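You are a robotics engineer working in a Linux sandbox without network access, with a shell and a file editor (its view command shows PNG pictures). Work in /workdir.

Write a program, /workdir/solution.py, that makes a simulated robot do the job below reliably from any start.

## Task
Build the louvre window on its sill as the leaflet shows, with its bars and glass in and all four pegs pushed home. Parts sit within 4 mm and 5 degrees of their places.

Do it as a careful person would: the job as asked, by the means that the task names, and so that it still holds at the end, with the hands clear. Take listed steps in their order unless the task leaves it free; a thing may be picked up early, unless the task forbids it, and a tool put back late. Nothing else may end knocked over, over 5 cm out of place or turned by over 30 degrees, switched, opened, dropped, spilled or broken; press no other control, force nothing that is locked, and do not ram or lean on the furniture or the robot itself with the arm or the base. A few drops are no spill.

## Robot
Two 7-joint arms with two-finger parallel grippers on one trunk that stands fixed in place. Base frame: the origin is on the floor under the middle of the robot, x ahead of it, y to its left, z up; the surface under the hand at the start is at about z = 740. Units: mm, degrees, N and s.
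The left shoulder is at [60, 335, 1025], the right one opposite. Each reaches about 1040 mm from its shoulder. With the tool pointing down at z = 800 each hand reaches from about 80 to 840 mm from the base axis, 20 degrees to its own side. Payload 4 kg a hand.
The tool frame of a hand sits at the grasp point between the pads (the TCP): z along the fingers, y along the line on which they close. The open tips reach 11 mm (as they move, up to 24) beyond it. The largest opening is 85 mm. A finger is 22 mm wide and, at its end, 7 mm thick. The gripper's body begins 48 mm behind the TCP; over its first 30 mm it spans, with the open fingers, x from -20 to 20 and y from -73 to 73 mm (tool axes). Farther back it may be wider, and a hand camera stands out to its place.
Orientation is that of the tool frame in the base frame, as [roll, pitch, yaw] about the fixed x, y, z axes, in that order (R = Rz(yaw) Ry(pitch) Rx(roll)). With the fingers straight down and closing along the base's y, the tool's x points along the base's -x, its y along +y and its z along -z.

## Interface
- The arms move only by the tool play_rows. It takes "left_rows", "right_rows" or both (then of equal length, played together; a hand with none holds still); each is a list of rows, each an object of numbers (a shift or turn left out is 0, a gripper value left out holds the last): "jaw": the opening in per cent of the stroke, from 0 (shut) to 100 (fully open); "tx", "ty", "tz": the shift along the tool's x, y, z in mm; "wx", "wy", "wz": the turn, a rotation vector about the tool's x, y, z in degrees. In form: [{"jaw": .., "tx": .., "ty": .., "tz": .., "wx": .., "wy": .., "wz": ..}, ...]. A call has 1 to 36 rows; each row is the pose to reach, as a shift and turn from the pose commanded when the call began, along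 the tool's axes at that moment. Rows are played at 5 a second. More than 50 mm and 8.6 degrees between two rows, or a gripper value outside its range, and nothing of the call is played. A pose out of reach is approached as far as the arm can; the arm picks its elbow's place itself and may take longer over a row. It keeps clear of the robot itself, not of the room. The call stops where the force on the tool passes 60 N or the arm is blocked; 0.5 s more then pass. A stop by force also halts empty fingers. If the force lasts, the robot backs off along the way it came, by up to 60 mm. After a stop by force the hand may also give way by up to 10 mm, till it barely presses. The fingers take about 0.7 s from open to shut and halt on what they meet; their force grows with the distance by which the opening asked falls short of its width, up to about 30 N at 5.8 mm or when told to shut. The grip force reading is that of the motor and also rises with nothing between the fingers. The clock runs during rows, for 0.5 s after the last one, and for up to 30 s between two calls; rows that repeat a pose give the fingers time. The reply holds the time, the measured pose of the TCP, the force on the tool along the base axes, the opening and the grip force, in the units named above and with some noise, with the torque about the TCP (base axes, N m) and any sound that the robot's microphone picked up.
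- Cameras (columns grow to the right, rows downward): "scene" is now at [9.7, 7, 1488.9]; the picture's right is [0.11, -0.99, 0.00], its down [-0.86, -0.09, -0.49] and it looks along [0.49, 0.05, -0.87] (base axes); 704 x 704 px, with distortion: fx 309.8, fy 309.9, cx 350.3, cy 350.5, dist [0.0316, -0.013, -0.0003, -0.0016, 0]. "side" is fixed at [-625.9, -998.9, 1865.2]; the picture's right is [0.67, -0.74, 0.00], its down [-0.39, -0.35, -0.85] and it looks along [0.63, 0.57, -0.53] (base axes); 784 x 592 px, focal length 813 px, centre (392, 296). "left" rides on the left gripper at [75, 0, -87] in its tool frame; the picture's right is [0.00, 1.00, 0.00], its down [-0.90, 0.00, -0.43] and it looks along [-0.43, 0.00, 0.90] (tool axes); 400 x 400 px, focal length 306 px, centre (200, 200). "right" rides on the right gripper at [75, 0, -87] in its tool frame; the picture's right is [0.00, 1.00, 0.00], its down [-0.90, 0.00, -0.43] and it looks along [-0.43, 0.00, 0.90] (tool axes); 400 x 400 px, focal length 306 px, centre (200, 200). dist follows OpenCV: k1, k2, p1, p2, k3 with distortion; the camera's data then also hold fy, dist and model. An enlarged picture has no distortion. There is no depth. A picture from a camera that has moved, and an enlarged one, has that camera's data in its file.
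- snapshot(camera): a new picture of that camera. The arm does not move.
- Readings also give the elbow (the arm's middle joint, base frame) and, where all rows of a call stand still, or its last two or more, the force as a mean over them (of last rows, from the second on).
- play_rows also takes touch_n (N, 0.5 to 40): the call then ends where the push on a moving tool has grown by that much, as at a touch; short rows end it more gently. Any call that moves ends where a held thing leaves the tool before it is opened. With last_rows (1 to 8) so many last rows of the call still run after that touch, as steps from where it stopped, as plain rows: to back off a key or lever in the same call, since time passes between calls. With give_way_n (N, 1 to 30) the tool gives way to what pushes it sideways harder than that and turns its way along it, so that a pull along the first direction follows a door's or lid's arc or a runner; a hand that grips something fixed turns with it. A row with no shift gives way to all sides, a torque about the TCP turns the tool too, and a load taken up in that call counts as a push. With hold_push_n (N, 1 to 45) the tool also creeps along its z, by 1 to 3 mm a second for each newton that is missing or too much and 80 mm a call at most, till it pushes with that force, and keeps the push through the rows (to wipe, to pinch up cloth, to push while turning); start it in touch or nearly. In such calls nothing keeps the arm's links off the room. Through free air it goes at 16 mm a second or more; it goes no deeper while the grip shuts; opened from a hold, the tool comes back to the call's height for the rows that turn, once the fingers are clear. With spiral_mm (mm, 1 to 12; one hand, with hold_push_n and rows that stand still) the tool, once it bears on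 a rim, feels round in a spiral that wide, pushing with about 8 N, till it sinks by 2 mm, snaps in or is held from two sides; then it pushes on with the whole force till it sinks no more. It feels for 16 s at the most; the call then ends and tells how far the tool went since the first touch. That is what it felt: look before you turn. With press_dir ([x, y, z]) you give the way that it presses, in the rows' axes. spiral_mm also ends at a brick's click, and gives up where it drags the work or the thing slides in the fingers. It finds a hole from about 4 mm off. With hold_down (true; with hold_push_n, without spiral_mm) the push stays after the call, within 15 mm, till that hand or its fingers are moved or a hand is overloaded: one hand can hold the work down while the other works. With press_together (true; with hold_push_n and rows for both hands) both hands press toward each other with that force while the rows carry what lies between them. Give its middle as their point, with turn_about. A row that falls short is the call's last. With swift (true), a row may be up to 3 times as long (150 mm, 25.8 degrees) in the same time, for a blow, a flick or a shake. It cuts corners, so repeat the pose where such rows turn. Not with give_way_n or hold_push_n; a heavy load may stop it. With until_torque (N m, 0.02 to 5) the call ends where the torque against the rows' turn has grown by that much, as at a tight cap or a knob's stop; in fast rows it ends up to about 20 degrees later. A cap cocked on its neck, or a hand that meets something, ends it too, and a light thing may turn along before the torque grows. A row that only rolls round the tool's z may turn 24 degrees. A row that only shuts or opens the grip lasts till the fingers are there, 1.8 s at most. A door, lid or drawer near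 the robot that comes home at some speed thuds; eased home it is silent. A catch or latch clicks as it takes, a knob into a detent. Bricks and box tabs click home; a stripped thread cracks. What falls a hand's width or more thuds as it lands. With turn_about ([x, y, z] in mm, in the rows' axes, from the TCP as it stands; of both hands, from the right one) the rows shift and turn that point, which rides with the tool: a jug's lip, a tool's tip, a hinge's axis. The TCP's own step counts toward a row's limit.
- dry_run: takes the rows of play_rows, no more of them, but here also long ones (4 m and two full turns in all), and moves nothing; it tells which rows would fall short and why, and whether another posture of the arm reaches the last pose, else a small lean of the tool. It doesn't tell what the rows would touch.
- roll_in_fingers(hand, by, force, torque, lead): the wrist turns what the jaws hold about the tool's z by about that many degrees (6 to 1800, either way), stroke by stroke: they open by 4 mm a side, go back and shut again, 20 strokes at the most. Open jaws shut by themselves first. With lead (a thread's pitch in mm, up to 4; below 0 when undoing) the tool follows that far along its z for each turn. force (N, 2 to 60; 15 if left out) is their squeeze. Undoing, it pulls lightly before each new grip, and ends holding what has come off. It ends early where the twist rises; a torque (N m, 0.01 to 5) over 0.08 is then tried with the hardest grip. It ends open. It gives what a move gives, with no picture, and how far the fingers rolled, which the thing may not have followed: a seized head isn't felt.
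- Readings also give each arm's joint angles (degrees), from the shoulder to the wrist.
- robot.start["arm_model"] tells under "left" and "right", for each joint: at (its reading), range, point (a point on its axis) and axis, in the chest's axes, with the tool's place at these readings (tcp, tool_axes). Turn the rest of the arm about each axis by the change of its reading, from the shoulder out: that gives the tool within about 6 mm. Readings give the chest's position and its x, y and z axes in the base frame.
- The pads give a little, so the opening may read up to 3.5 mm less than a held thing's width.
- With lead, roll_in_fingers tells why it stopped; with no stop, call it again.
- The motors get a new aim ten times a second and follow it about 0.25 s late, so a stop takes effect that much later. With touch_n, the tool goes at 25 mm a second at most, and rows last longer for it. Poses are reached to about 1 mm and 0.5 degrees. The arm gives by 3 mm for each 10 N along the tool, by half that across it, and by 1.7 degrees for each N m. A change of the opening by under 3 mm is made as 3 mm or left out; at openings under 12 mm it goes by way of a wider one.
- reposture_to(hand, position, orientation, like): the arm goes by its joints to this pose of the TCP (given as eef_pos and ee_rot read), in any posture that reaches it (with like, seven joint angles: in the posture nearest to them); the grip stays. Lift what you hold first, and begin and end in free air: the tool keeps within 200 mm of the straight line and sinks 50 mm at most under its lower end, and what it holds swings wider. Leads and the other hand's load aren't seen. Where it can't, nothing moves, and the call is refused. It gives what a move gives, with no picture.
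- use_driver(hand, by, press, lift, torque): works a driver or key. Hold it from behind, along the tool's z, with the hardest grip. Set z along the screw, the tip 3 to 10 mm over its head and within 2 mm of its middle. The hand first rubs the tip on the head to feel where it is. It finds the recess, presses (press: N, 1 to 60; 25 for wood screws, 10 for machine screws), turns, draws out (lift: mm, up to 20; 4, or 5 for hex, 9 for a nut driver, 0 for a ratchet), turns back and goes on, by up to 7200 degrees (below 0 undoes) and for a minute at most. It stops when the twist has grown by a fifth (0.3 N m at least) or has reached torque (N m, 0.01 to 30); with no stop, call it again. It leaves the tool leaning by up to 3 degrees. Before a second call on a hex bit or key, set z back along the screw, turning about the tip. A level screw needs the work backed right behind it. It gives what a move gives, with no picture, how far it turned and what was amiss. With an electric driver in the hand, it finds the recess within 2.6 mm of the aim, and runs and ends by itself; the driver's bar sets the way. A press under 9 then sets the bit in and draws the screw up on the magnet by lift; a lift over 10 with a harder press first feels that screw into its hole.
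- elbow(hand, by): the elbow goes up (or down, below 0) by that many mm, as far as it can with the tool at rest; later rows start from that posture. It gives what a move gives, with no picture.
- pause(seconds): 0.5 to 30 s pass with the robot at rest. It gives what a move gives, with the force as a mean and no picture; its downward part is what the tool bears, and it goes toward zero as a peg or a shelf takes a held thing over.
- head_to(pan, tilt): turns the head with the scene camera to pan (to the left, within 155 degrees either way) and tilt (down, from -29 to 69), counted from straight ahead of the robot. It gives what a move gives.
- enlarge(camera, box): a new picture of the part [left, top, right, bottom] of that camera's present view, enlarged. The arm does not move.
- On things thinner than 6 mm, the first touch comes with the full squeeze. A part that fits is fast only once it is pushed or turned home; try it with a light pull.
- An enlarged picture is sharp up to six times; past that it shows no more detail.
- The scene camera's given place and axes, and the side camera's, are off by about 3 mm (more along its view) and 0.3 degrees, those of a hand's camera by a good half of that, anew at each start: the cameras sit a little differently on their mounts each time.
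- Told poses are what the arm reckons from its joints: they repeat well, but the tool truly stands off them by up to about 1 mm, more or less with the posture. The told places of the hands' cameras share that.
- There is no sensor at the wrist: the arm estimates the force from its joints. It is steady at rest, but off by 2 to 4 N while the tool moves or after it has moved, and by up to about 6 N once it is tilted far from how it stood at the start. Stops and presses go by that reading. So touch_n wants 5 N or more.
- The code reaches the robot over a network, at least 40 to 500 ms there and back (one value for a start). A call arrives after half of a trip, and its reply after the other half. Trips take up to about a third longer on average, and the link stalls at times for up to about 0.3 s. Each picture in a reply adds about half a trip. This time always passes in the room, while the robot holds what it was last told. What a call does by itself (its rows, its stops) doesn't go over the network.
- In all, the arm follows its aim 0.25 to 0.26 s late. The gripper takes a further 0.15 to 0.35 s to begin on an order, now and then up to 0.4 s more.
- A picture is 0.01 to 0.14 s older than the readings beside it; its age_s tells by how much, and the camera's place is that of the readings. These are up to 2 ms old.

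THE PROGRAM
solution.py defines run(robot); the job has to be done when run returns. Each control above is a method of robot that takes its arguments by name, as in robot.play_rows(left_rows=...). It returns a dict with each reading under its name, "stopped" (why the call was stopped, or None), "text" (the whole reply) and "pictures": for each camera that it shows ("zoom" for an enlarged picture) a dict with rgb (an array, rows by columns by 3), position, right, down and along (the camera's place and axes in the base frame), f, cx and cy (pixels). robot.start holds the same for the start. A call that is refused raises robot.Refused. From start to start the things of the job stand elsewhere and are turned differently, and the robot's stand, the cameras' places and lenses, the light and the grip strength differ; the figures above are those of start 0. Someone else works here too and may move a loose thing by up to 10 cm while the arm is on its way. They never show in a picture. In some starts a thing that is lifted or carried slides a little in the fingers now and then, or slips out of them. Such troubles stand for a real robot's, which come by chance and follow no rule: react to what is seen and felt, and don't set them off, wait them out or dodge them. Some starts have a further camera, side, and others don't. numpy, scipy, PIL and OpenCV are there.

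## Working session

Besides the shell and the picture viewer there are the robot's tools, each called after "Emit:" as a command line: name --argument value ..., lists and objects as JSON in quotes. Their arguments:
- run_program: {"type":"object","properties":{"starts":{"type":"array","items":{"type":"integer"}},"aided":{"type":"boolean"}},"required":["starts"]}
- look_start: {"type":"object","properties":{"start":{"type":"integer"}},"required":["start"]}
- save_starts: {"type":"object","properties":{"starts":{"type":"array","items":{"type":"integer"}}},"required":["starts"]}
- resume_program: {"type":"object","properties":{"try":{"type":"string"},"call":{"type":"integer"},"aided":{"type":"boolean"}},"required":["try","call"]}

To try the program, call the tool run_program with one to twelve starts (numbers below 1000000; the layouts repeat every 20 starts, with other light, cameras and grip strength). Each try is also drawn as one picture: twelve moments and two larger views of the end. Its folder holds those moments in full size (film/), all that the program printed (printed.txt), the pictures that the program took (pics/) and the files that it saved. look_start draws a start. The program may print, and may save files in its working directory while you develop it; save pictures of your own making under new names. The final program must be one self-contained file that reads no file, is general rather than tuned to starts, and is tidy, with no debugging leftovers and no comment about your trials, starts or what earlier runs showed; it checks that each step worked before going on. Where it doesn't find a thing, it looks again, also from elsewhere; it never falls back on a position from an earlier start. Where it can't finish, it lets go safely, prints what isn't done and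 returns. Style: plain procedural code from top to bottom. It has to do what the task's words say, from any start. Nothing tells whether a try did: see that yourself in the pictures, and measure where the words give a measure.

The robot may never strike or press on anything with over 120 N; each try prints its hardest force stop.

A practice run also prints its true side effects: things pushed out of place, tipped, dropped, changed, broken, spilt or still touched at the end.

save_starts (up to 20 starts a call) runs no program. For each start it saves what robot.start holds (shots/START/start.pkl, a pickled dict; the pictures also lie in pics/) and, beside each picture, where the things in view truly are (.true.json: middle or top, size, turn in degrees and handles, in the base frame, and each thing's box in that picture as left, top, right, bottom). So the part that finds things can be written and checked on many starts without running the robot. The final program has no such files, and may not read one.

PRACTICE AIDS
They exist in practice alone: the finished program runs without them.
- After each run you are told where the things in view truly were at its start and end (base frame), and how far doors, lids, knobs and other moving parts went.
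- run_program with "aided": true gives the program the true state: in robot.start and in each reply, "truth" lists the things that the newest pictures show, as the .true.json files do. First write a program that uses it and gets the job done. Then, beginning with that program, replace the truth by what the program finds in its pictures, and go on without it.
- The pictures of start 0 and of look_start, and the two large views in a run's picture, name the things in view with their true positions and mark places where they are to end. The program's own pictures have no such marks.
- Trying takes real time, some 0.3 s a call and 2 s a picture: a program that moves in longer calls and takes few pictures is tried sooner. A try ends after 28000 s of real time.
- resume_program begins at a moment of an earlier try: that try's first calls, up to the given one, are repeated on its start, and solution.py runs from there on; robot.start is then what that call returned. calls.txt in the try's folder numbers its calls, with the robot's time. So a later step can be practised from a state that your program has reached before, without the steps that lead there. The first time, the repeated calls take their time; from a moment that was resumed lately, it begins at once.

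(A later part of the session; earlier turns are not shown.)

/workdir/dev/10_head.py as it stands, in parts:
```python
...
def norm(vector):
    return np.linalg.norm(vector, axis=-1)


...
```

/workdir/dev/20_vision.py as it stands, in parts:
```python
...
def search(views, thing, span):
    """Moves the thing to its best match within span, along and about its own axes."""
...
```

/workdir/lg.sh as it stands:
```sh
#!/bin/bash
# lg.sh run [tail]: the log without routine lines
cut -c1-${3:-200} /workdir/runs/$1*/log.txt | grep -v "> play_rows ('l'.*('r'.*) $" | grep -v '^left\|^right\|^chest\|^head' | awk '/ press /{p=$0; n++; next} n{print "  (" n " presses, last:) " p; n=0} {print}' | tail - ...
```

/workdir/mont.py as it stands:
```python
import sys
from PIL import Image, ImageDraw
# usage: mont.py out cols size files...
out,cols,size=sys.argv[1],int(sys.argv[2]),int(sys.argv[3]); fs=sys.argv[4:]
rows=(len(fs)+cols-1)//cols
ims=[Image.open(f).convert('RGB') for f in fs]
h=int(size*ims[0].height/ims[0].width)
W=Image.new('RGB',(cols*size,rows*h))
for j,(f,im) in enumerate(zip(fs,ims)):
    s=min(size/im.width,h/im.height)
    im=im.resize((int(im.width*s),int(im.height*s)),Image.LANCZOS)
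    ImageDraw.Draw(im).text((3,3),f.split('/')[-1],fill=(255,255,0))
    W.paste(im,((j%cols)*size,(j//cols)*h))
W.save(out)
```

```bash
cd /workdir; for s in 40 41 42 43 44 46 47 48 49 50 51; do echo "=== $s"; grep "LEANS\|SHORT\|WIDTH\|repost" runs/026_start$s/log.txt | cut -c1-150; done
```

```text
=== 40
50 SHORT right [1.6 0.4 2.9 -0.0 0.0 -0.0] [-109.6, -44.8, -130.9, 56.2, -24.2, 69.8, 158.4]
51 reposture right [-165.8, -15.6, -137.7, 66.8, -10.5, 101.2, 175.4] [169.0, -285.0, 1429.1]
70 SHORT right [2.4 0.1 3.0 0.0 0.0 0.0] [31.8, 38.5, -37.5, 65.2, 41.7, 71.2, 120.5]
88 SHORT right [1.2 -0.2 3.1 0.0 0.0 0.0] [26.4, 33.3, -36.6, 73.8, 38.3, 66.4, 121.2]
106 SHORT right [1.7 -0.8 2.9 0.0 -0.0 0.0] [22.4, 28.6, -34.7, 80.5, 35.0, 62.8, 123.0]
124 SHORT right [135.7 364.7 91.9 -6.9 -21.5 -34.9] [18.7, 22.2, -33.2, 79.0, 29.2, 67.3, 129.2]
=== 41
48 SHORT right [2.1 -0.3 4.2 0.0 0.0 0.1] [-118.8, -51.2, -130.4, 42.7, -28.9, 75.4, 159.9]
49 reposture right [-163.7, -15.3, -134.9, 67.5, -11.1, 101.2, 175.6] [166.0, -282.1, 1429.0]
67 SHORT right [2.3 0.4 3.7 0.0 -0.0 -0.0] [29.0, 45.9, -40.9, 52.8, 45.9, 75.7, 126.0]
125 SHORT right [2.2 0.3 3.7 -0.0 -0.0 -0.0] [9.9, 35.7, -46.2, 74.0, 42.9, 67.3, 124.8]
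142 SHORT left [0.7 0.2 3.7 -0.0 -0.1 0.0] [-5.8, 23.4, -32.6, 81.4, 19.0, 65.0, 153.6]
223 SHORT right [-93.7 -44.9 -262.4 0.4 -26.2 2.0] [47.4, 39.6, -40.0, 65.9, 71.0, 82.7, 85.4]
=== 42
52 SHORT right [2.5 0.1 4.3 0.0 0.1 -0.0] [27.0, 45.3, -53.7, 61.1, 54.0, 76.7, 120.7]
71 SHORT right [1.7 -0.1 4.2 -0.0 0.0 0.0] [21.8, 40.7, -52.3, 69.2, 51.4, 72.4, 119.2]
90 SHORT right [2.5 -0.5 2.8 -0.0 0.0 0.0] [15.2, 36.9, -52.3, 75.2, 48.3, 68.8, 121.1]
108 SHORT right [1.6 -0.3 2.8 -0.1 0.1 -0.0] [10.4, 33.7, -51.2, 79.6, 45.3, 66.4, 122.1]
127 SHORT right [1.7 -0.4 4.0 0.0 0.0 0.0] [5.1, 30.7, -50.4, 83.6, 42.5, 63.9, 124.2]
152 SHORT left [1.6 -0.0 2.9 -0.2 -0.1 -0.1] [37.3, 43.8, -29.0, 47.1, 32.9, 86.4, 116.1]
320 LEANS [0.3 0.1] [0.5 0.2] [7.2 -4.2] [5.5 0.4] [-5.3 5.0]
350 LEANS [0.4 0.1] [0.5 0.2] [-6.0 -0.2] [1.9 0.2] [0.3 -0.1]
361 LEANS [0.4 0.1] [0.4 0.2] [0.3 0.4] [-0.1 0.2] [0.5 -0.1]
375 SHORT left [-0.4 0.6 3.3 -0.0 0.0 -0.0] [4.0, 34.3, -43.1, 67.6, 14.6, 77.7, 41.7]
=== 43
50 SHORT right [1.8 0.5 3.4 -0.0 0.0 -0.1] [27.4, 48.7, -52.6, 53.2, 54.8, 78.7, 123.9]
67 SHORT right [2.5 -0.2 4.1 -0.0 0.0 -0.0] [22.7, 45.0, -50.5, 59.4, 50.9, 76.1, 123.6]
86 SHORT right [0.9 -0.8 3.2 0.0 0.0 0.0] [16.0, 40.6, -50.7, 67.9, 48.9, 71.5, 123.1]
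105 SHORT right [2.3 -0.1 3.6 -0.0 0.0 -0.0] [11.0, 37.3, -49.2, 73.0, 45.6, 68.2, 124.7]
124 SHORT right [1.4 -0.3 3.6 -0.0 -0.0 0.0] [5.6, 33.8, -48.0, 77.6, 42.1, 65.0, 127.6]
319 LEANS [0.0 0.2] [6.1 6.6] [0.1 -0.2] [6.9 -6.0] [5.9 -4.8]
339 SHORT right [1.4 0.5 4.0 0.0 -0.0 0.0] [8.1, 39.8, -57.5, 73.2, 51.6, 71.6, 121.9]
348 SHORT right [1.6 0.1 2.7 -0.0 -0.0 -0.0] [2.0, 36.8, -57.7, 77.8, 49.4, 68.9, 123.0]
350 LEANS [0.0 0.2] [-0.0 -4.4] [0.1 -0.2] [6.2 0.8] [-0.4 0.2]
371 LEANS [0.0 0.2] [6.2 -0.8] [0.1 -0.2] [-0.4 0.3] [-0.3 0.2]
379 SHORT right [-2.5 0.2 -2.3 0.1 0.0 0.0] [-49.6, 21.4, -61.9, 65.7, 19.4, 103.2, 144.0]
380 LEANS [0.0 0.2] [-0.4 -0.1] [0.1 -0.2] [-0.4 0.3] [-0.3 0.2]
=== 44
50 SHORT right [2.5 -0.0 3.6 0.0 -0.0 -0.0] [30.5, 45.2, -47.0, 57.1, 49.2, 75.4, 125.0]
51 SHORT right [-3.3 0.5 1.9 -0.2 0.2 -0.2] [-44.0, 18.0, -48.8, 66.6, 13.5, 101.0, 149.4]
68 SHORT right [2.4 -0.1 3.8 -0.0 0.0 0.0] [23.9, 42.1, -48.6, 64.1, 48.0, 72.5, 125.1]
87 SHORT right [1.5 -0.1 3.0 -0.0 -0.0 -0.0] [17.7, 39.0, -49.9, 70.3, 46.9, 69.9, 124.2]
106 SHORT right [1.7 0.3 4.3 -0.0 -0.0 0.0] [13.1, 35.5, -48.4, 75.5, 44.5, 66.6, 125.2]
125 SHORT right [1.8 -0.3 4.4 -0.0 0.0 -0.0] [7.7, 33.0, -47.8, 79.2, 42.1, 64.0, 128.2]
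330 LEANS [6.7 1.2] [0.1 -0.2] [6.0 3.4] [5.9 7.3] [-5.0 -0.3]
341 SHORT right [2.2 -1.0 3.2 -0.2 0.5 0.1] [33.2, 42.8, -38.4, 57.3, 41.7, 72.9, 128.7]
367 LEANS [-2.5 -3.1] [0.0 -0.3] [-3.6 -2.1] [-5.2 -1.0] [6.0 -0.2]
386 SHORT right [1.4 0.2 3.3 0.0 -0.0 -0.0] [22.8, 35.6, -38.7, 70.5, 38.8, 66.5, 128.7]
406 SHORT right [1.9 -0.3 3.7 -0.1 0.5 0.1] [11.4, 29.9, -39.5, 80.1, 35.6, 61.2, 132.0]
408 LEANS [-0.5 6.6] [0.1 -0.2] [5.0 4.7] [0.7 -0.1] [0.5 -4.6]
418 SHORT right [1.1 -0.1 3.1 -0.0 0.0 -0.0] [33.4, 42.4, -37.6, 57.8, 41.2, 72.1, 128.6]
436 LEANS [-5.7 -3.0] [0.1 -0.2] [0.1 -0.2] [0.7 -0.1] [0.1 0.3]
445 SHORT right [2.3 0.6 3.4 0.0 -0.0 0.0] [33.5, 42.4, -37.5, 57.8, 41.3, 72.0, 128.7]
446 SHORT right [2.2 -0.2 -2.6 0.3 -0.4 0.1] [-31.0, 13.6, -27.5, 67.4, 6.8, 100.2, 155.3]
447 LEANS [0.5 0.1] [0.1 -0.2] [0.1 -0.2] [0.7 -0.1] [0.2 0.3]
=== 46
50 SHORT right [2.5 -0.1 4.7 -0.0 0.0 -0.0] [31.8, 47.7, -41.6, 49.6, 47.3, 77.7, 125.3]
68 SHORT right [2.4 -0.6 3.7 0.0 -0.0 0.0] [26.6, 42.7, -39.8, 58.7, 43.5, 73.1, 124.8]
86 SHORT right [2.1 0.3 4.0 -0.0 0.0 -0.1] [21.9, 38.1, -38.6, 66.6, 40.7, 69.3, 124.4]
104 SHORT right [3.0 -0.1 3.8 -0.1 -0.1 0.0] [18.5, 33.3, -35.6, 73.9, 37.7, 64.6, 125.4]
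122 SHORT right [2.4 -0.5 3.6 0.1 0.4 -0.1] [14.3, 29.6, -33.3, 78.7, 33.5, 61.7, 129.2]
175 SHORT right [3.0 -0.4 0.3 0.3 0.5 0.1] [39.4, 64.5, -42.8, 66.3, 58.2, 64.3, 87.6]
187 SHORT right [-0.2 -3.3 0.8 0.6 -0.1 0.4] [42.8, 61.8, -38.5, 72.0, 62.5, 61.1, 79.8]
194 SHORT left [1.2 -1.8 -2.4 0.5 0.1 0.2] [3.9, 56.0, -20.2, 69.2, 19.8, 57.6, 63.2]
229 SHORT left [-1.5 2.6 -0.0 -0.3 -0.1 0.4] [5.0, 26.7, -43.2, 108.4, 12.8, 44.2, 39.7]
239 SHORT left [-0.3 2.1 2.2 0.2 0.3 -0.1] [-47.1, 18.6, -53.5, 67.2, 14.8, 101.2, 148.0]
346 LEANS [6.4 6.9] [6.4 7.0] [5.9 6.9] [6.3 3.5] [6.1 6.9]
392 LEANS [0.1 0.0] [-0.1 -6.0] [6.5 -0.5] [0.2 0.3] [-4.0 -2.0]
419 SHORT right [1.1 0.3 3.1 -0.0 -0.0 -0.0] [6.5, 31.0, -49.2, 82.2, 42.3, 64.1, 123.2]
421 LEANS [0.1 0.0] [-3.7 -5.9] [-4.5 -2.4] [0.2 0.3] [-4.2 -3.1]
431 SHORT right [1.7 0.5 2.9 -0.1 -0.0 -0.0] [25.2, 41.5, -46.4, 63.5, 47.0, 73.4, 122.1]
453 LEANS [0.1 0.0] [0.2 0.8] [6.6 -0.8] [0.1 0.3] [-6.0 -3.0]
475 LEANS [0.0 0.0] [0.1 0.8] [6.5 -0.6] [0.2 0.3] [0.3 0.4]
484 LEANS [0.1 0.0] [0.2 0.8] [-3.1 4.6] [0.2 0.3] [0.3 0.4]
485 SHORT right [-3.0 -0.8 0.4 0.2 0.1 0.2] [20.5, 37.8, -46.1, 69.3, 45.1, 70.9, 121.8]
495 LEANS [0.1 0.0] [0.1 0.8] [-0.6 0.0] [0.2 0.3] [0.3 0.4]
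=== 47
50 SHORT right [2.0 0.6 3.5 -0.0 0.0 -0.1] [32.7, 47.6, -41.1, 49.2, 46.3, 77.6, 126.2]
68 SHORT right [2.6 0.1 4.2 -0.0 -0.0 -0.0] [26.9, 43.3, -42.5, 58.9, 45.9, 73.9, 123.6]
69 SHORT right [-2.6 0.3 1.7 -0.3 0.0 -0.2] [-40.1, 16.3, -41.2, 67.0, 10.5, 100.3, 152.1]
87 SHORT right [1.9 0.2 4.1 -0.0 0.1 -0.0] [20.8, 39.8, -44.2, 66.0, 45.1, 71.2, 123.2]
106 SHORT right [1.2 -0.6 3.5 0.0 0.0 -0.0] [15.8, 35.6, -43.4, 73.0, 42.6, 67.6, 123.2]
124 SHORT right [2.5 -0.7 4.4 -0.0 0.0 -0.0] [11.0, 31.8, -41.6, 78.2, 39.1, 64.2, 125.5]
311 LEANS [-7.3 5.3] [-7.2 4.8] [1.6 6.4] [-6.6 1.4] [-7.2 5.3]
322 SHORT right [1.4 0.3 2.7 -0.0 -0.0 -0.0] [27.1, 46.4, -57.0, 60.3, 56.1, 77.8, 121.3]
341 SHORT right [6.4 0.3 0.3 -0.1 0.5 0.0] [13.6, 39.8, -59.2, 74.0, 52.4, 71.5, 120.2]
351 SHORT right [1.7 0.1 3.4 -0.0 -0.0 -0.0] [7.8, 37.4, -59.2, 78.1, 50.5, 69.3, 121.7]
364 LEANS [5.6 6.2] [-7.1 5.2] [-6.0 -1.8] [-5.7 -0.2] [-0.7 6.3]
411 LEANS [-5.6 -1.7] [0.4 -0.2] [0.2 0.2] [-0.6 6.3] [0.6 -0.5]
434 LEANS [-0.0 -0.1] [0.4 -0.2] [0.2 0.2] [0.2 -0.3] [0.6 -0.5]
=== 48
2 reposture right [37.2, 22.4, 79.8, 69.8, -22.9, 104.9, -174.3] [199.0, -238.0, 1411.0]
51 SHORT right [2.5 -0.3 4.7 0.0 0.0 0.0] [34.3, 43.3, -35.4, 55.9, 40.1, 72.1, 130.7]
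52 SHORT right [-0.1 -1.1 3.0 -0.3 0.0 -0.3] [-26.2, 13.0, -19.4, 68.4, 4.0, 99.2, 158.2]
69 SHORT right [1.8 -0.5 3.2 -0.1 -0.0 -0.0] [29.6, 39.9, -35.0, 61.7, 37.8, 69.7, 131.8]
86 SHORT right [1.5 -0.7 3.5 0.0 -0.1 0.0] [23.6, 36.7, -36.3, 68.0, 37.1, 66.8, 131.5]
104 SHORT right [2.6 0.2 3.6 -0.0 0.1 -0.0] [18.4, 33.5, -36.3, 73.4, 35.6, 63.7, 133.0]
122 SHORT right [1.6 0.3 4.1 -0.0 -0.0 -0.0] [12.6, 30.8, -35.9, 77.5, 32.9, 61.0, 135.7]
326 LEANS [0.0 0.1] [-4.7 5.5] [5.1 6.8] [2.0 -4.3] [0.0 0.0]
355 LEANS [0.0 0.1] [6.0 1.0] [4.5 2.3] [0.1 0.5] [0.2 -0.0]
376 LEANS [0.1 0.1] [6.0 2.3] [-0.0 0.1] [0.2 0.5] [0.1 0.0]
386 LEANS [0.0 0.1] [4.8 2.6] [0.2 0.1] [0.2 0.6] [0.1 0.0]
395 LEANS [0.1 0.1] [-0.1 0.3] [0.2 0.1] [0.2 0.5] [0.2 -0.0]
411 SHORT left [-1.1 0.3 3.9 -0.0 0.0 0.0] [1.0, 35.9, -45.9, 66.5, 17.4, 77.2, 38.4]
=== 49
49 SHORT right [1.7 0.2 3.6 0.0 -0.0 -0.0] [32.5, 48.4, -49.4, 51.6, 53.1, 79.6, 122.8]
68 SHORT right [1.7 0.3 4.2 0.0 0.0 -0.0] [27.4, 42.6, -45.6, 62.0, 48.0, 73.5, 121.5]
69 SHORT right [-2.3 0.5 -2.4 0.0 0.0 -0.2] [-41.5, 17.0, -44.7, 66.1, 12.2, 101.4, 150.7]
85 SHORT right [1.9 -0.2 3.1 0.3 -0.0 -0.4] [22.0, 38.6, -44.9, 68.5, 45.0, 70.4, 122.5]
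103 SHORT right [2.1 -0.8 4.2 0.0 0.1 0.0] [17.2, 34.0, -42.8, 75.2, 41.1, 66.0, 124.2]
122 SHORT right [1.9 -0.9 3.4 0.0 -0.0 -0.0] [13.1, 30.5, -40.7, 79.5, 37.6, 63.5, 126.5]
152 SHORT left [-7.1 -0.3 -15.5 0.5 -1.1 -0.2] [33.9, 38.2, -28.6, 61.7, 34.1, 75.3, 116.5]
=== 50
49 SHORT right [2.2 -0.1 3.9 0.0 -0.0 0.0] [34.8, 55.2, -47.6, 34.8, 56.4, 87.5, 122.0]
68 SHORT right [2.8 -0.4 4.6 -0.0 0.0 0.0] [27.6, 47.3, -45.0, 52.1, 50.6, 79.6, 117.3]
87 SHORT right [1.7 -0.7 4.4 0.0 0.0 0.1] [24.1, 41.5, -41.6, 61.6, 46.1, 75.3, 116.2]
126 SHORT right [1.5 -0.5 4.1 -0.0 0.0 -0.0] [15.5, 29.5, -37.2, 80.6, 38.8, 64.3, 116.0]
143 SHORT left [1.8 0.1 3.5 -0.1 0.0 0.1] [154.8, -38.0, 110.3, 77.3, 40.9, 73.7, 156.1]
152 SHORT left [91.7 56.8 -24.2 0.1 -0.4 0.1] [175.3, -42.5, 90.8, 88.0, 56.4, 84.6, 113.9]
=== 51
50 SHORT right [1.3 -0.7 3.8 0.0 0.0 0.1] [-119.7, -50.1, -131.9, 43.9, -27.0, 75.6, 158.3]
51 reposture right [-166.3, -15.7, -137.9, 66.6, -10.8, 101.5, 175.6] [171.1, -286.1, 1429.0]
69 SHORT right [1.8 0.4 4.1 -0.0 -0.0 0.0] [29.5, 44.1, -36.6, 54.7, 42.2, 74.6, 125.7]
88 SHORT right [2.8 -0.6 3.1 -0.0 -0.0 -0.1] [25.2, 38.9, -34.4, 63.5, 38.7, 70.0, 125.8]
107 SHORT right [2.0 0.4 3.4 -0.1 -0.0 -0.0] [19.9, 33.6, -34.1, 73.0, 37.1, 64.7, 124.3]
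125 SHORT right [1.2 0.1 3.3 0.0 0.0 0.0] [16.0, 30.0, -32.7, 77.8, 34.4, 62.4, 126.1]
306 SHORT left [1.6 1.8 1.8 -0.2 -0.2 0.0] [4.2, 16.5, -52.7, 95.3, 41.6, 60.0, 24.1]
317 LEANS [0.0 -0.1] [-5.4 -4.9] [0.4 -0.1] [6.5 5.9] [-5.8 0.6]
344 LEANS [0.0 -0.1] [0.6 0.0] [0.4 -0.1] [0.1 0.3] [-4.5 5.4]
356 LEANS [0.0 -0.1] [0.6 0.0] [0.4 -0.1] [0.1 0.3] [0.5 -0.3]
382 SHORT right [-3.2 -0.2 1.5 0.2 0.2 0.6] [48.2, 40.3, -16.8, 57.6, 20.7, 68.9, 108.9]
```

```bash
cd /workdir; ls runs/026_start49/ov01[45]*; python mont.py /tmp/m.png 3 520 runs/026_start49/ov0133.jpg runs/026_start49/ov015[0-5].jpg; sed -n '145,153p' runs/026_start49/calls.txt
```

```text
runs/026_start49/ov0141.jpg
runs/026_start49/ov0143.jpg
runs/026_start49/ov0150.jpg
runs/026_start49/ov0151.jpg
runs/026_start49/ov0153.jpg
runs/026_start49/ov0154.jpg
runs/026_start49/ov0155.jpg
145 237.7 s play_rows
146 239.3 s play_rows
147 240.9 s play_rows
148 246.8 s play_rows
149 247.8 s play_rows
150 247.9 s enlarge
151 248.0 s enlarge
152 250.2 s play_rows
153 250.2 s enlarge
```

View /tmp/m.png

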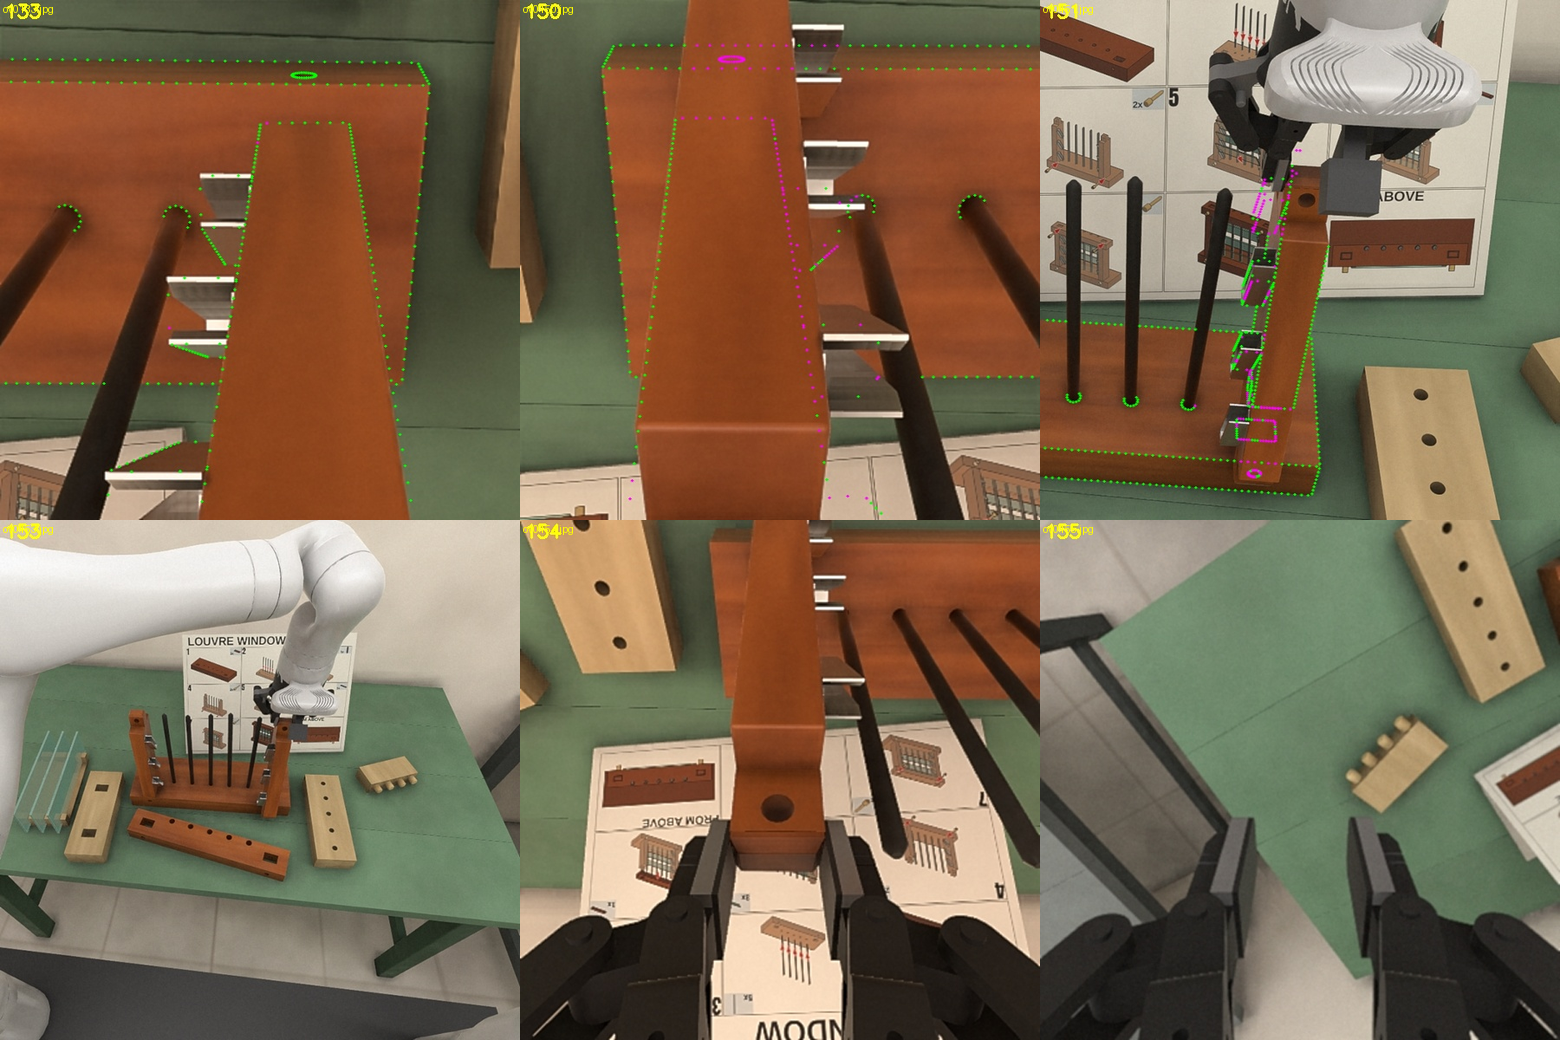

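```bash
cd /workdir; python - <<'EOF'
import glob,re,numpy as np
for f in sorted(glob.glob('runs/02[36]_*/log.txt')):
    step=''; out=[]; n=0
    for l in open(f):
        if 'SAVE' in l: step=l.split()[3]
        m=re.search(r'sight \[.*?\] \[(.*?)\] held \[(.*?)\] anchors \[(.*?)\] (\w+)',l)
        if m:
            n+=1; v=np.array(m[1].split(),float)
            if np.linalg.norm(v[:3])>3.2 or abs(v[3:]).max()>1.5 or m[4]!='True': out.append('   %s %s [%s] held [%s] %s'%(l.split()[0],step,m[1],m[2],m[4]))
    print(f,n); print('\n'.join(out)) if out else 0
EOF
echo; ./lg.sh 026_start41 14 260
```

```text
runs/023_start23/log.txt 13
   220 right_sill_peg [-2.1 0.5 -0.6 -0.0 1.8 0.0] held [0.97 0.00] True
   284 glass_blade_2 [-0.5 0.4 7.1 0.3 -0.3 0.0] held [0.97 0.85] True
   303 glass_blade_3 [-0.6 0.1 6.6 0.2 -0.1 0.1] held [1.00 0.86] True
runs/023_start25/log.txt 21
   43 bar_1 [0.5 0.3 5.9 0.2 0.7 -0.0] held [0.97 0.99] True
   50 bar_1 [0.6 0.5 5.4 0.1 1.7 -0.0] held [1.00 0.99] True
   59 bar_1 [0.6 -0.1 4.4 -0.0 1.5 0.0] held [1.00 0.96] True
   68 bar_1 [1.7 0.3 6.3 -0.2 0.4 0.1] held [1.00 0.99] True
   175 right_jamb [-1.9 0.9 5.0 0.5 -0.2 0.3] held [0.91 0.91] True
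   301 glass_blade_1 [-3.2 0.3 3.1 -0.1 2.2 -0.0] held [1.00 0.96] True
   384 head_rail [0.7 0.2 -0.1 0.3 -2.0 0.0] held [1.00 0.98] True
runs/023_start27/log.txt 8
   96 bar_4 [1.6 -0.5 -3.0 0.1 -0.3 -0.1] held [1.00 0.99] True
   113 bar_5 [2.6 -0.2 -2.7 0.1 -0.8 -0.0] held [1.00 1.00] True
   149 right_jamb [-0.7 -0.1 4.0 -0.0 0.1 0.4] held [0.96 0.83] True
runs/023_start28/log.txt 17
   146 right_jamb [-2.1 0.0 4.3 0.1 0.2 0.6] held [0.98 0.89] True
   272 glass_blade_1 [-1.9 -0.5 4.2 -0.1 -0.4 -0.2] held [1.00 0.82] True
   307 glass_blade_3 [-2.1 -0.1 4.4 -0.3 -0.1 -0.2] held [1.00 0.86] True
runs/026_start40/log.txt 5
runs/026_start41/log.txt 8
   154 right_jamb [-1.3 -0.3 3.8 -0.0 -0.2 0.0] held [0.89 0.94] True
runs/026_start42/log.txt 15
   139 left_jamb [-1.2 0.5 3.5 -0.1 0.0 -0.5] held [0.96 0.97] True
   155 right_jamb [-2.5 -0.8 3.2 -0.1 0.2 0.1] held [0.98 0.95] True
runs/026_start43/log.txt 15
   153 right_jamb [-1.8 0.1 4.5 -0.1 0.1 0.4] held [0.99 0.88] True
   227 right_sill_peg [-2.6 0.9 -0.2 -0.1 2.0 -0.1] held [0.96 0.00] True
   390 head_rail [-1.4 0.2 6.6 0.1 0.1 0.1] held [0.99 0.98] True
runs/026_start44/log.txt 15
   153 right_jamb [-1.1 -0.5 3.8 0.1 0.1 0.3] held [0.99 0.88] True
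runs/026_start45/log.txt 0
runs/026_start46/log.txt 15
   152 right_jamb [-0.5 -1.0 4.1 -0.1 0.1 0.5] held [0.97 0.89] True
runs/026_start47/log.txt 15
   154 right_jamb [-0.6 -0.2 4.5 0.1 -0.1 0.4] held [0.99 0.84] True
runs/026_start48/log.txt 15
runs/026_start49/log.txt 7
   151 right_jamb [-9.6 0.2 -12.7 0.6 2.2 0.0] held [0.47 0.67] True
runs/026_start50/log.txt 6
runs/026_start51/log.txt 15
   154 right_jamb [-2.5 -0.8 4.1 -0.1 0.2 0.2] held [0.98 0.94] True

192 lined [0.49 -0.32 -0.44] [-0.26 -0.27 -0.12] [40.4, 67.7, -45.8, 60.1, 61.3, 67.8, 89.7]
192 in [-34.50 -0.19 -0.68 -0.26 -0.27 -0.12] [-1.1 -0.7 -1.1]
193 in [4.22 -0.01 -0.88 -0.26 -0.27 -0.12] [-1.9 -0.3 0.2]
  (18 presses, last:) 214 press [1.1 0.1 0.7 23.6 0.5 -0.7] [-15.7 -0.3 -5.9 27.1 -8.8 4.6] [27.9 -2.0 -2.4 -29.8 1.3 1.4] [-177.8, 0.1, -91.9] [179.8, 17.2, 178.9]
215 eased [1.3 0.1 0.3 22.2 0.4 -1.8] [1.9 0.4 -0.6 -4.1 0.8 -1.4]
217 STRAIN left [22.2 0.0 0.0]
220 spot sill [220] [603.1 59.4 780.0][-0.00 0.00 -2.29] [0.5 0.1 0.0 -0.0 0.0 -0.2] 0.98
220 inspect peg 220 [-3.9 0.6 -0.2 -0.0 -0.0 -0.0] [1.00 0.98 0.76 0.45 0.34 0.31 0.25 0.38]
220 STRAIN left [0.0 22.6 0.0]
222 backed [12.2 0.8 -2.7] [5.7 0.5 -0.7] [10.7, 58.7, -3.3, 59.4, 3.4, 61.8, 77.9] [413.9, 269.2, 1244.2]
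223 SHORT right [-93.7 -44.9 -262.4 0.4 -26.2 2.0] [47.4, 39.6, -40.0, 65.9, 71.0, 82.7, 85.4]
223 TROUBLE the right arm did not get where it was sent
223 time_s: 412.5
223 ==== SAVE trouble call 223
```

```bash
cd /workdir; ./lg.sh 026_start43 900 220 | awk '/SAVE left_head_peg/{f=1} /SAVE right_head/{f=0} f'; echo; ./lg.sh 026_start46 900 220 | awk '/SAVE left_sill_peg/{f=1} /SAVE right_sill/{f=0} f'
```

```text
397 ==== SAVE left_head_peg call 397
399 spot peg block [399] [491.4 -341.1 777.0][-0.00 -0.00 19.97] [-0.2 -0.2 -0.0 0.0 0.0 -0.1] 0.97
401 grip peg [0.3 -0.1 -0.3 0.3 0.2 -0.1] [-47.3, 51.8, -60.6, 129.9, 88.0, 37.6, 123.1]
402 aside [0.0 0.0 0.0] roll 0
406 backed [11.6 -0.1 -3.1] [-0.2 -2.1 -0.8] [-3.8, 41.2, -44.1, 60.2, 27.5, 87.9, 52.8] [331.9, 355.1, 1345.0]
409 sight [408, 409] [-0.5 -0.5 -0.8 0.1 0.3 0.1] held [0.97 0.00] anchors [1.00 0.98] True ['[-0.0 -0.4 -0.3]', '[0.1 -0.1 0.1]']
412 lined [-1.13 1.12 0.03] [0.04 0.35 -0.28] [38.4, 48.8, -52.1, 53.0, 49.8, 87.7, 106.1]
412 in [-36.06 1.44 0.34 0.04 0.35 -0.28] [-0.8 3.1 -0.2]
413    > play_rows ('r', '[461.0 171.4 1017.6]', '[-1.5 0.2 -1.8]', 14.5) stopped in row 10 (right hand): TOUCH
414 in [-22.24 1.23 0.71 0.04 0.35 -0.28] [-1.4 0.3 -1.9]
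  (14 presses, last:) 432 press [0.1 0.4 1.8 15.9 2.9 -1.9] [-9.6 -3.4 -4.6 25.5 -6.7 5.7] [21.4 2.6 4.6 -26.1 -1.5 -1.4] [-178.7, 0.0, -85.9] [179.7, 17.1, -175.0]
433 eased [0.3 0.7 1.5 14.4 3.0 -2.0] [2.4 0.8 -1.3 -2.6 -0.9 1.9]
438 spot sill [438] [593.5 39.7 780.0][-0.00 -0.00 3.77] [0.0 -0.0 0.0 -0.0 -0.0 0.0] 0.89
438 inspect peg 438 [-38.0 1.5 0.1 0.0 -0.0 0.0] [0.65 0.63 0.71 0.51 0.67 1.00 1.00 0.69]
440 backed [12.5 0.4 -2.8] [0.7 -0.8 -2.8] [-3.7, 41.0, -43.5, 60.3, 27.0, 87.6, 53.3] [332.1, 355.2, 1345.0]
  (15 presses, last:) 459 press [-0.1 0.6 1.7 14.9 1.9 -1.7] [-10.6 -4.3 -4.6 26.8 -7.5 5.9] [21.2 2.5 4.8 -25.7 -4.3 -1.8] [-178.9, -0.1, -86.0] [179.8, 16.7, -175.2]
460 eased [0.6 0.6 1.5 14.0 2.1 -1.7] [-0.8 1.5 0.8 0.0 -1.9 -0.2]
465 spot sill [465] [593.5 39.7 780.0][-0.00 -0.00 3.76] [0.0 -0.0 0.0 0.0 -0.0 -0.0] 0.88
465 inspect peg 465 [-36.2 1.8 0.3 0.0 -0.0 0.0] [0.63 0.63 0.47 0.35 0.51 1.00 0.88 0.59]
467 backed [12.2 -0.4 -2.6] [0.5 0.1 -2.6] [-3.3, 41.0, -43.1, 59.9, 26.9, 87.9, 53.2] [332.0, 353.1, 1345.1]
  (15 presses, last:) 485 press [0.0 0.2 1.5 16.3 1.9 -2.4] [-10.3 -4.6 -5.3 26.2 -7.5 5.0] [24.2 2.0 3.2 -27.9 -5.2 -2.7] [-178.9, 0.1, -85.8] [179.7, 16.6, -175.2]
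486 eased [0.4 0.4 0.6 15.1 2.4 -2.7] [3.8 -2.1 -3.3 -5.2 -3.5 -0.2]
491 spot sill [491] [593.5 39.7 780.0][-0.00 -0.00 3.77] [-0.0 0.0 0.0 -0.0 -0.0 0.0] 0.87
491 inspect peg 491 [-35.7 1.7 0.4 0.0 -0.0 0.0] [0.56 0.65 0.55 0.49 0.48 0.91 0.66 0.46]
491 NOT HOME left head peg

160 ==== SAVE left_sill_peg call 160
161 spot head rail [161] [371.2 34.8 772.0][-0.00 -0.00 -1.55] [-0.1 -0.0 -0.0 -0.0 -0.0 0.0] 0.99
162 spot head rail [162] [371.2 34.8 772.0][-0.00 -0.00 -1.55] [-0.0 0.0 -0.0 -0.0 0.0 -0.0] 1.00
164 spot peg block [164] [545.7 -348.9 777.0][-0.00 0.00 -5.39] [-0.6 0.4 -0.0 -0.0 0.0 -0.0] 0.97
166 grip peg [-0.4 -0.1 -0.3 0.2 -0.1 0.2] [-18.6, 36.8, -13.4, 121.7, 42.4, 10.9, 142.1]
167 aside [0.0 0.0 0.0] roll 0
168 STRAIN right [0.0 30.3 0.0]
169 STRAIN left [0.0 12.1 0.0]
171 backed [12.4 -0.3 -2.7] [1.7 0.6 0.3] [6.2, 59.7, -19.1, 60.3, 18.6, 62.5, 67.6] [420.9, 297.0, 1239.0]
174 sight [173, 174] [-0.4 -0.3 -0.1 0.1 0.2 0.2] held [1.00 0.00] anchors [1.00 1.00] True ['[0.0 -0.2 0.1]', '[-0.0 -0.0 0.0]']
175 SHORT right [3.0 -0.4 0.3 0.3 0.5 0.1] [39.4, 64.5, -42.8, 66.3, 58.2, 64.3, 87.6]
177    > play_rows ('r', '[462.6 183.9 777.9]', '[-6.8 -0.8 -2.2]', 14.4) 
177 lined [-0.42 0.34 -0.55] [-0.33 0.86 -0.18] [39.2, 64.8, -43.0, 65.3, 57.7, 64.9, 88.7]
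177 in [-35.43 0.47 0.19 -0.33 0.86 -0.18] [-6.8 -0.8 -2.2]
178    > play_rows ('r', '[486.3 186.5 781.1]', '[0.2 1.1 0.0]', 14.4) stopped in row 15 (right hand): TOUCH
179 in [-11.84 4.39 3.42 0.06 0.76 0.42] [1.7 1.1 0.3]
187 SHORT right [-0.2 -3.3 0.8 0.6 -0.1 0.4] [42.8, 61.8, -38.5, 72.0, 62.5, 61.1, 79.8]
187 STRAIN left [14.2 0.0 0.0]
190 spot sill [190] [593.7 33.9 780.0][-0.00 0.00 0.77] [1.4 -4.3 0.0 -0.0 -0.0 3.3] 0.39
191 spot sill [191] [566.7 48.5 780.0][-0.00 0.00 0.78] [-26.3 9.2 0.0 -0.0 -0.0 3.3] 0.94
192 spot sill [192] [566.9 48.4 780.0][-0.00 0.00 0.78] [0.2 -0.1 -0.0 -0.0 -0.0 -0.0] 0.99
193 spot sill [193] [566.8 48.4 780.0][-0.00 0.00 0.78] [-0.0 0.0 -0.0 -0.0 0.0 -0.0] 1.00
193 inspect peg 193 [-31.5 0.5 -0.2 -0.0 -0.0 -0.0] [0.70 0.55 0.59 0.64 1.00 1.00 0.82 0.56]
194 SHORT left [1.2 -1.8 -2.4 0.5 0.1 0.2] [3.9, 56.0, -20.2, 69.2, 19.8, 57.6, 63.2]
195 backed [12.3 0.2 -2.7] [1.8 0.2 0.2] [3.6, 55.5, -20.2, 70.8, 19.6, 56.9, 62.6] [405.1, 313.9, 1265.1]
  (21 presses, last:) 220 press [0.0 0.4 0.5 43.2 0.1 -3.8] [-14.4 -2.5 -6.5 25.1 -4.1 13.0] [22.4 0.9 1.5 -27.8 -2.3 -7.7] [-178.1, -0.4, -88.9] [-179.6, 17.1, -178.1]
221 eased [0.2 0.4 0.1 42.3 -0.1 -5.0] [-0.7 0.7 -0.1 -3.5 1.2 -0.7]
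226 spot sill [226] [567.0 48.7 780.0][-0.00 0.00 0.75] [0.1 0.3 -0.0 -0.0 -0.0 -0.0] 0.99
226 inspect peg 226 [0.7 -0.4 -0.0 -0.0 -0.0 0.0] [0.97 0.77 0.61 0.35 0.28 0.22 0.18 0.15]
```

```bash
cd /workdir; sed -n '/^171 backed/,/^190 spot/p' runs/026_start46/log.txt | cut -c1-230; echo; ./lg.sh 026_start46 900 220 | awk '/SAVE right_head_peg/{f=1} f'; echo; ./lg.sh 026_start47 900 220 | awk '/SAVE left_sill_peg/{f=1} /SAVE glass/{f=0} f'
```

```text
171 backed [12.4 -0.3 -2.7] [1.7 0.6 0.3] [6.2, 59.7, -19.1, 60.3, 18.6, 62.5, 67.6] [420.9, 297.0, 1239.0]
174 sight [173, 174] [-0.4 -0.3 -0.1 0.1 0.2 0.2] held [1.00 0.00] anchors [1.00 1.00] True ['[0.0 -0.2 0.1]', '[-0.0 -0.0 0.0]']
175 SHORT right [3.0 -0.4 0.3 0.3 0.5 0.1] [39.4, 64.5, -42.8, 66.3, 58.2, 64.3, 87.6]
177    > play_rows ('r', '[462.6 183.9 777.9]', '[-6.8 -0.8 -2.2]', 14.4) 
177 lined [-0.42 0.34 -0.55] [-0.33 0.86 -0.18] [39.2, 64.8, -43.0, 65.3, 57.7, 64.9, 88.7]
177 in [-35.43 0.47 0.19 -0.33 0.86 -0.18] [-6.8 -0.8 -2.2]
178    > play_rows ('r', '[486.3 186.5 781.1]', '[0.2 1.1 0.0]', 14.4) stopped in row 15 (right hand): TOUCH
179 in [-11.84 4.39 3.42 0.06 0.76 0.42] [1.7 1.1 0.3]
187 SHORT right [-0.2 -3.3 0.8 0.6 -0.1 0.4] [42.8, 61.8, -38.5, 72.0, 62.5, 61.1, 79.8]
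187 STRAIN left [14.2 0.0 0.0]
190 spot sill [190] [593.7 33.9 780.0][-0.00 0.00 0.77] [1.4 -4.3 0.0 -0.0 -0.0 3.3] 0.39

564 ==== SAVE right_head_peg call 564
566 spot peg block [566] [544.3 -350.9 777.0][-0.00 0.00 -5.62] [-0.4 -0.3 -0.0 0.0 0.0 0.3] 0.75
568 grip peg [-1.3 0.1 0.0 -0.1 0.1 0.2] [-3.3, 37.1, -12.5, 120.3, 47.8, 13.9, 122.6]
569 aside [0.0 0.0 0.0] roll 0
573 backed [12.0 -1.4 -2.1] [-0.4 -0.8 1.3] [15.9, 49.1, -43.5, 47.7, 18.5, 77.7, 43.1] [364.9, 250.9, 1302.8]
576 sight [575, 576] [-1.4 -0.4 -0.3 0.1 0.4 0.2] held [1.00 0.00] anchors [1.00 0.99] True ['[0.2 -0.5 0.3]', '[-0.2 -0.4 -0.0]']
578 lined [-0.36 -0.33 0.10] [-0.05 0.11 0.08] [1.8, 18.1, -47.1, 98.6, 26.5, 60.9, 124.1]
578 in [-35.37 -0.39 0.19 -0.05 0.11 0.08] [0.5 -1.1 -0.4]
579    > play_rows ('r', '[450.9 -92.9 1016.8]', '[-1.0 -1.3 -1.2]', 14.4) stopped in row 11 (right hand): TOUCH
580 in [-20.62 -0.30 -0.22 -0.25 0.41 0.23] [-1.1 -1.4 -0.5]
  (18 presses, last:) 601 press [-0.5 1.0 2.6 30.3 3.5 -0.3] [-22.7 -10.7 -8.0 26.1 -6.1 5.5] [33.2 2.7 6.8 -39.6 -3.3 2.0] [-177.9, -19.4, -87.5] [179.5, 16.0, -178.7]
602 eased [-0.1 1.5 2.1 28.5 3.2 -0.6] [2.8 -1.9 -0.6 -3.6 0.7 1.1]
607 spot sill [607] [567.7 48.9 780.0][-0.00 -0.00 1.51] [-0.0 0.1 -0.0 -0.0 -0.0 -0.0] 0.88
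607 inspect peg 607 [-15.2 0.4 -0.2 0.0 -0.0 -0.0] [0.54 0.52 0.63 0.48 0.44 0.35 0.47 0.45]
609 backed [11.8 -1.1 -3.0] [-0.5 0.3 0.7] [16.3, 48.9, -42.2, 47.7, 17.6, 77.7, 43.3] [363.1, 249.1, 1305.0]
  (12 presses, last:) 623 press [0.6 2.0 2.5 4.5 0.6 -0.1] [-23.6 -12.2 -6.7 23.2 -3.2 3.2] [35.9 1.0 5.4 -40.4 -6.4 3.5] [-178.2, -19.3, -87.4] [179.9, 16.9, -178.1]
624 eased [1.1 2.8 2.0 3.0 0.9 0.0] [1.1 -1.5 -1.4 -2.1 -1.3 0.0]
629 spot sill [629] [567.7 48.9 780.0][-0.00 -0.00 1.52] [0.0 -0.0 -0.0 0.0 -0.0 0.0] 0.88
629 inspect peg 629 [-14.5 0.0 -0.1 -0.0 -0.0 -0.0] [0.44 0.50 0.62 0.43 0.45 0.41 0.43 0.38]
631 backed [11.8 -0.7 -3.4] [-0.8 0.2 1.4] [16.2, 48.9, -42.1, 47.6, 17.2, 77.8, 43.8] [363.8, 249.0, 1303.9]
  (12 presses, last:) 645 press [0.4 2.1 2.8 4.5 0.7 0.4] [-23.6 -11.4 -8.0 23.1 -3.7 3.0] [35.0 2.0 6.2 -39.5 -4.8 5.1] [-178.2, -19.3, -87.5] [-179.9, 16.6, -178.2]
646 eased [1.0 2.2 2.3 3.1 1.1 0.4] [2.9 -1.0 -2.0 -4.2 -0.6 0.9]
651 spot sill [651] [567.7 48.9 780.0][-0.00 -0.00 1.51] [-0.0 0.0 -0.0 -0.0 -0.0 -0.0] 0.88
651 inspect peg 651 [1.5 0.1 0.1 -0.0 0.0 -0.0] [0.72 0.64 0.52 0.54 0.37 0.43 0.53 0.34]

162 ==== SAVE left_sill_peg call 162
163 spot head rail [163] [366.0 46.3 772.0][-0.00 0.00 -2.40] [-0.1 -0.0 -0.0 -0.0 -0.0 0.0] 1.00
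164 spot head rail [164] [366.1 46.3 772.0][-0.00 0.00 -2.40] [0.1 0.0 -0.0 -0.0 -0.0 -0.0] 1.00
166 spot peg block [166] [453.9 -349.9 777.0][-0.00 0.00 29.32] [-0.0 -0.4 -0.0 -0.0 0.0 -0.1] 0.93
168 grip peg [0.6 0.1 -0.3 0.1 0.0 0.0] [-67.8, 77.5, -87.1, 126.2, 88.7, 68.1, 149.9]
169 aside [0.0 0.0 0.0] roll 0
170 STRAIN right [0.0 28.3 0.0]
173 backed [12.3 -0.3 -2.6] [-0.3 -1.7 0.5] [11.7, 56.6, -3.7, 64.4, 3.5, 59.3, 75.8] [404.8, 264.0, 1257.0]
176 sight [175, 176] [-0.6 -0.2 -0.6 0.1 0.5 0.2] held [1.00 0.00] anchors [1.00 1.00] True ['[-0.1 -0.2 -0.2]', '[-0.0 0.0 -0.0]']
177 lined [0.33 -0.37 0.28] [0.18 0.10 0.05] [39.0, 65.3, -46.3, 67.6, 62.3, 65.3, 85.9]
177 in [-34.66 -0.41 0.37 0.18 0.10 0.05] [-1.1 -0.7 -1.4]
178    > play_rows ('r', '[464.6 189.7 776.9]', '[0.5 0.5 -1.9]', 14.3) stopped in row 11 (right hand): TOUCH
179 in [-21.18 0.29 0.17 0.08 0.10 0.13] [1.1 0.5 -1.8]
  (23 presses, last:) 204 press [0.5 0.5 0.4 51.8 -0.3 0.9] [-11.7 -3.0 -5.8 26.4 -8.1 2.9] [19.7 1.4 1.1 -32.0 -0.7 4.1] [-178.7, -0.1, -91.2] [-179.7, 17.5, 179.7]
205 eased [0.9 0.4 0.0 50.8 0.2 0.3] [1.6 0.9 -0.1 -4.5 -0.7 0.1]
210 spot sill [210] [585.8 48.1 780.0][-0.00 0.00 -1.64] [0.9 0.3 0.0 0.0 -0.0 -0.4] 0.97
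210 inspect peg 210 [-0.4 -0.7 -0.2 -0.0 -0.0 0.0] [1.00 0.80 0.46 0.27 0.42 0.35 0.14 0.22]
210 ==== SAVE right_sill_peg call 210
211 spot head rail [211] [366.0 46.3 772.0][-0.00 0.00 -2.40] [-0.1 0.0 -0.0 -0.0 -0.0 0.0] 0.99
212 spot head rail [212] [366.1 46.3 772.0][-0.00 0.00 -2.40] [0.1 -0.0 -0.0 -0.0 -0.0 -0.0] 1.00
214 spot peg block [214] [454.2 -350.5 777.0][-0.00 0.00 28.73] [-0.0 -0.6 -0.0 -0.0 0.0 -0.6] 0.92
216 grip peg [0.6 0.2 -0.1 0.0 -0.0 0.1] [-64.3, 69.3, -80.3, 130.6, 89.0, 58.3, 141.8]
217 aside [0.0 0.0 0.0] roll 0
221 backed [12.9 -1.4 -2.7] [1.5 -0.7 -0.5] [19.2, 65.7, -13.9, 52.3, -15.3, 52.9, 76.0] [423.0, 208.9, 1199.2]
224 sight [223, 224] [-0.1 -0.2 0.1 0.1 0.5 0.3] held [0.99 0.00] anchors [1.00 1.00] True ['[-0.2 -0.1 -0.5]', '[-0.0 0.0 -0.0]']
225 lined [-0.11 0.46 0.09] [-0.12 0.11 0.16] [8.4, 47.4, -44.9, 115.3, 75.0, 42.4, 74.4]
225 in [-35.13 0.31 0.19 -0.12 0.11 0.16] [-1.3 -0.3 -0.4]
226    > play_rows ('r', '[457.8 -88.3 776.7]', '[-3.9 -3.0 -0.7]', 14.8) stopped in row 10 (right hand): TOUCH
227 in [-21.85 -1.11 -0.12 -0.21 0.41 -0.06] [-1.2 -4.0 -0.9]
  (16 presses, last:) 247 press [0.3 -0.2 -0.4 54.3 -0.5 4.7] [-2.2 0.3 -0.2 6.6 -2.0 -5.2] [6.4 -0.6 -2.6 -15.3 0.7 14.4] [-179.7, -27.0, -91.5] [-179.7, 19.2, 178.7]
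248 eased [0.4 -0.2 -0.5 53.9 -0.5 4.8] [2.5 0.1 -1.2 -1.6 1.2 0.8]
253 spot sill [253] [577.1 50.7 780.0][-0.00 0.00 -1.70] [-8.7 2.4 0.0 0.0 0.0 -0.1] 0.33
254 spot sill [254] [556.8 55.5 780.0][-0.00 0.00 9.18] [-29.2 6.7 0.0 -0.0 -0.0 10.8] 0.94
255 spot sill [255] [556.9 55.5 780.0][-0.00 0.00 9.17] [0.2 -0.0 -0.0 0.0 -0.0 -0.0] 0.98
256 spot sill [256] [556.9 55.5 780.0][-0.00 0.00 9.17] [0.0 -0.0 -0.0 0.0 -0.0 0.0] 0.97
256 inspect peg 256 [0.5 0.1 0.0 0.0 -0.0 -0.0] [0.69 0.58 0.39 0.49 0.38 0.42 0.38 0.40]
```

```bash
cd /workdir; python mont.py /tmp/m.png 3 520 runs/026_start43/ov0408.jpg runs/026_start43/ov0438.jpg runs/026_start46/ov0173.jpg runs/026_start46/ov0174.jpg runs/026_start41/ov0224.jpg runs/026_start41/ov0220.jpg
```

```text
(no output)
```

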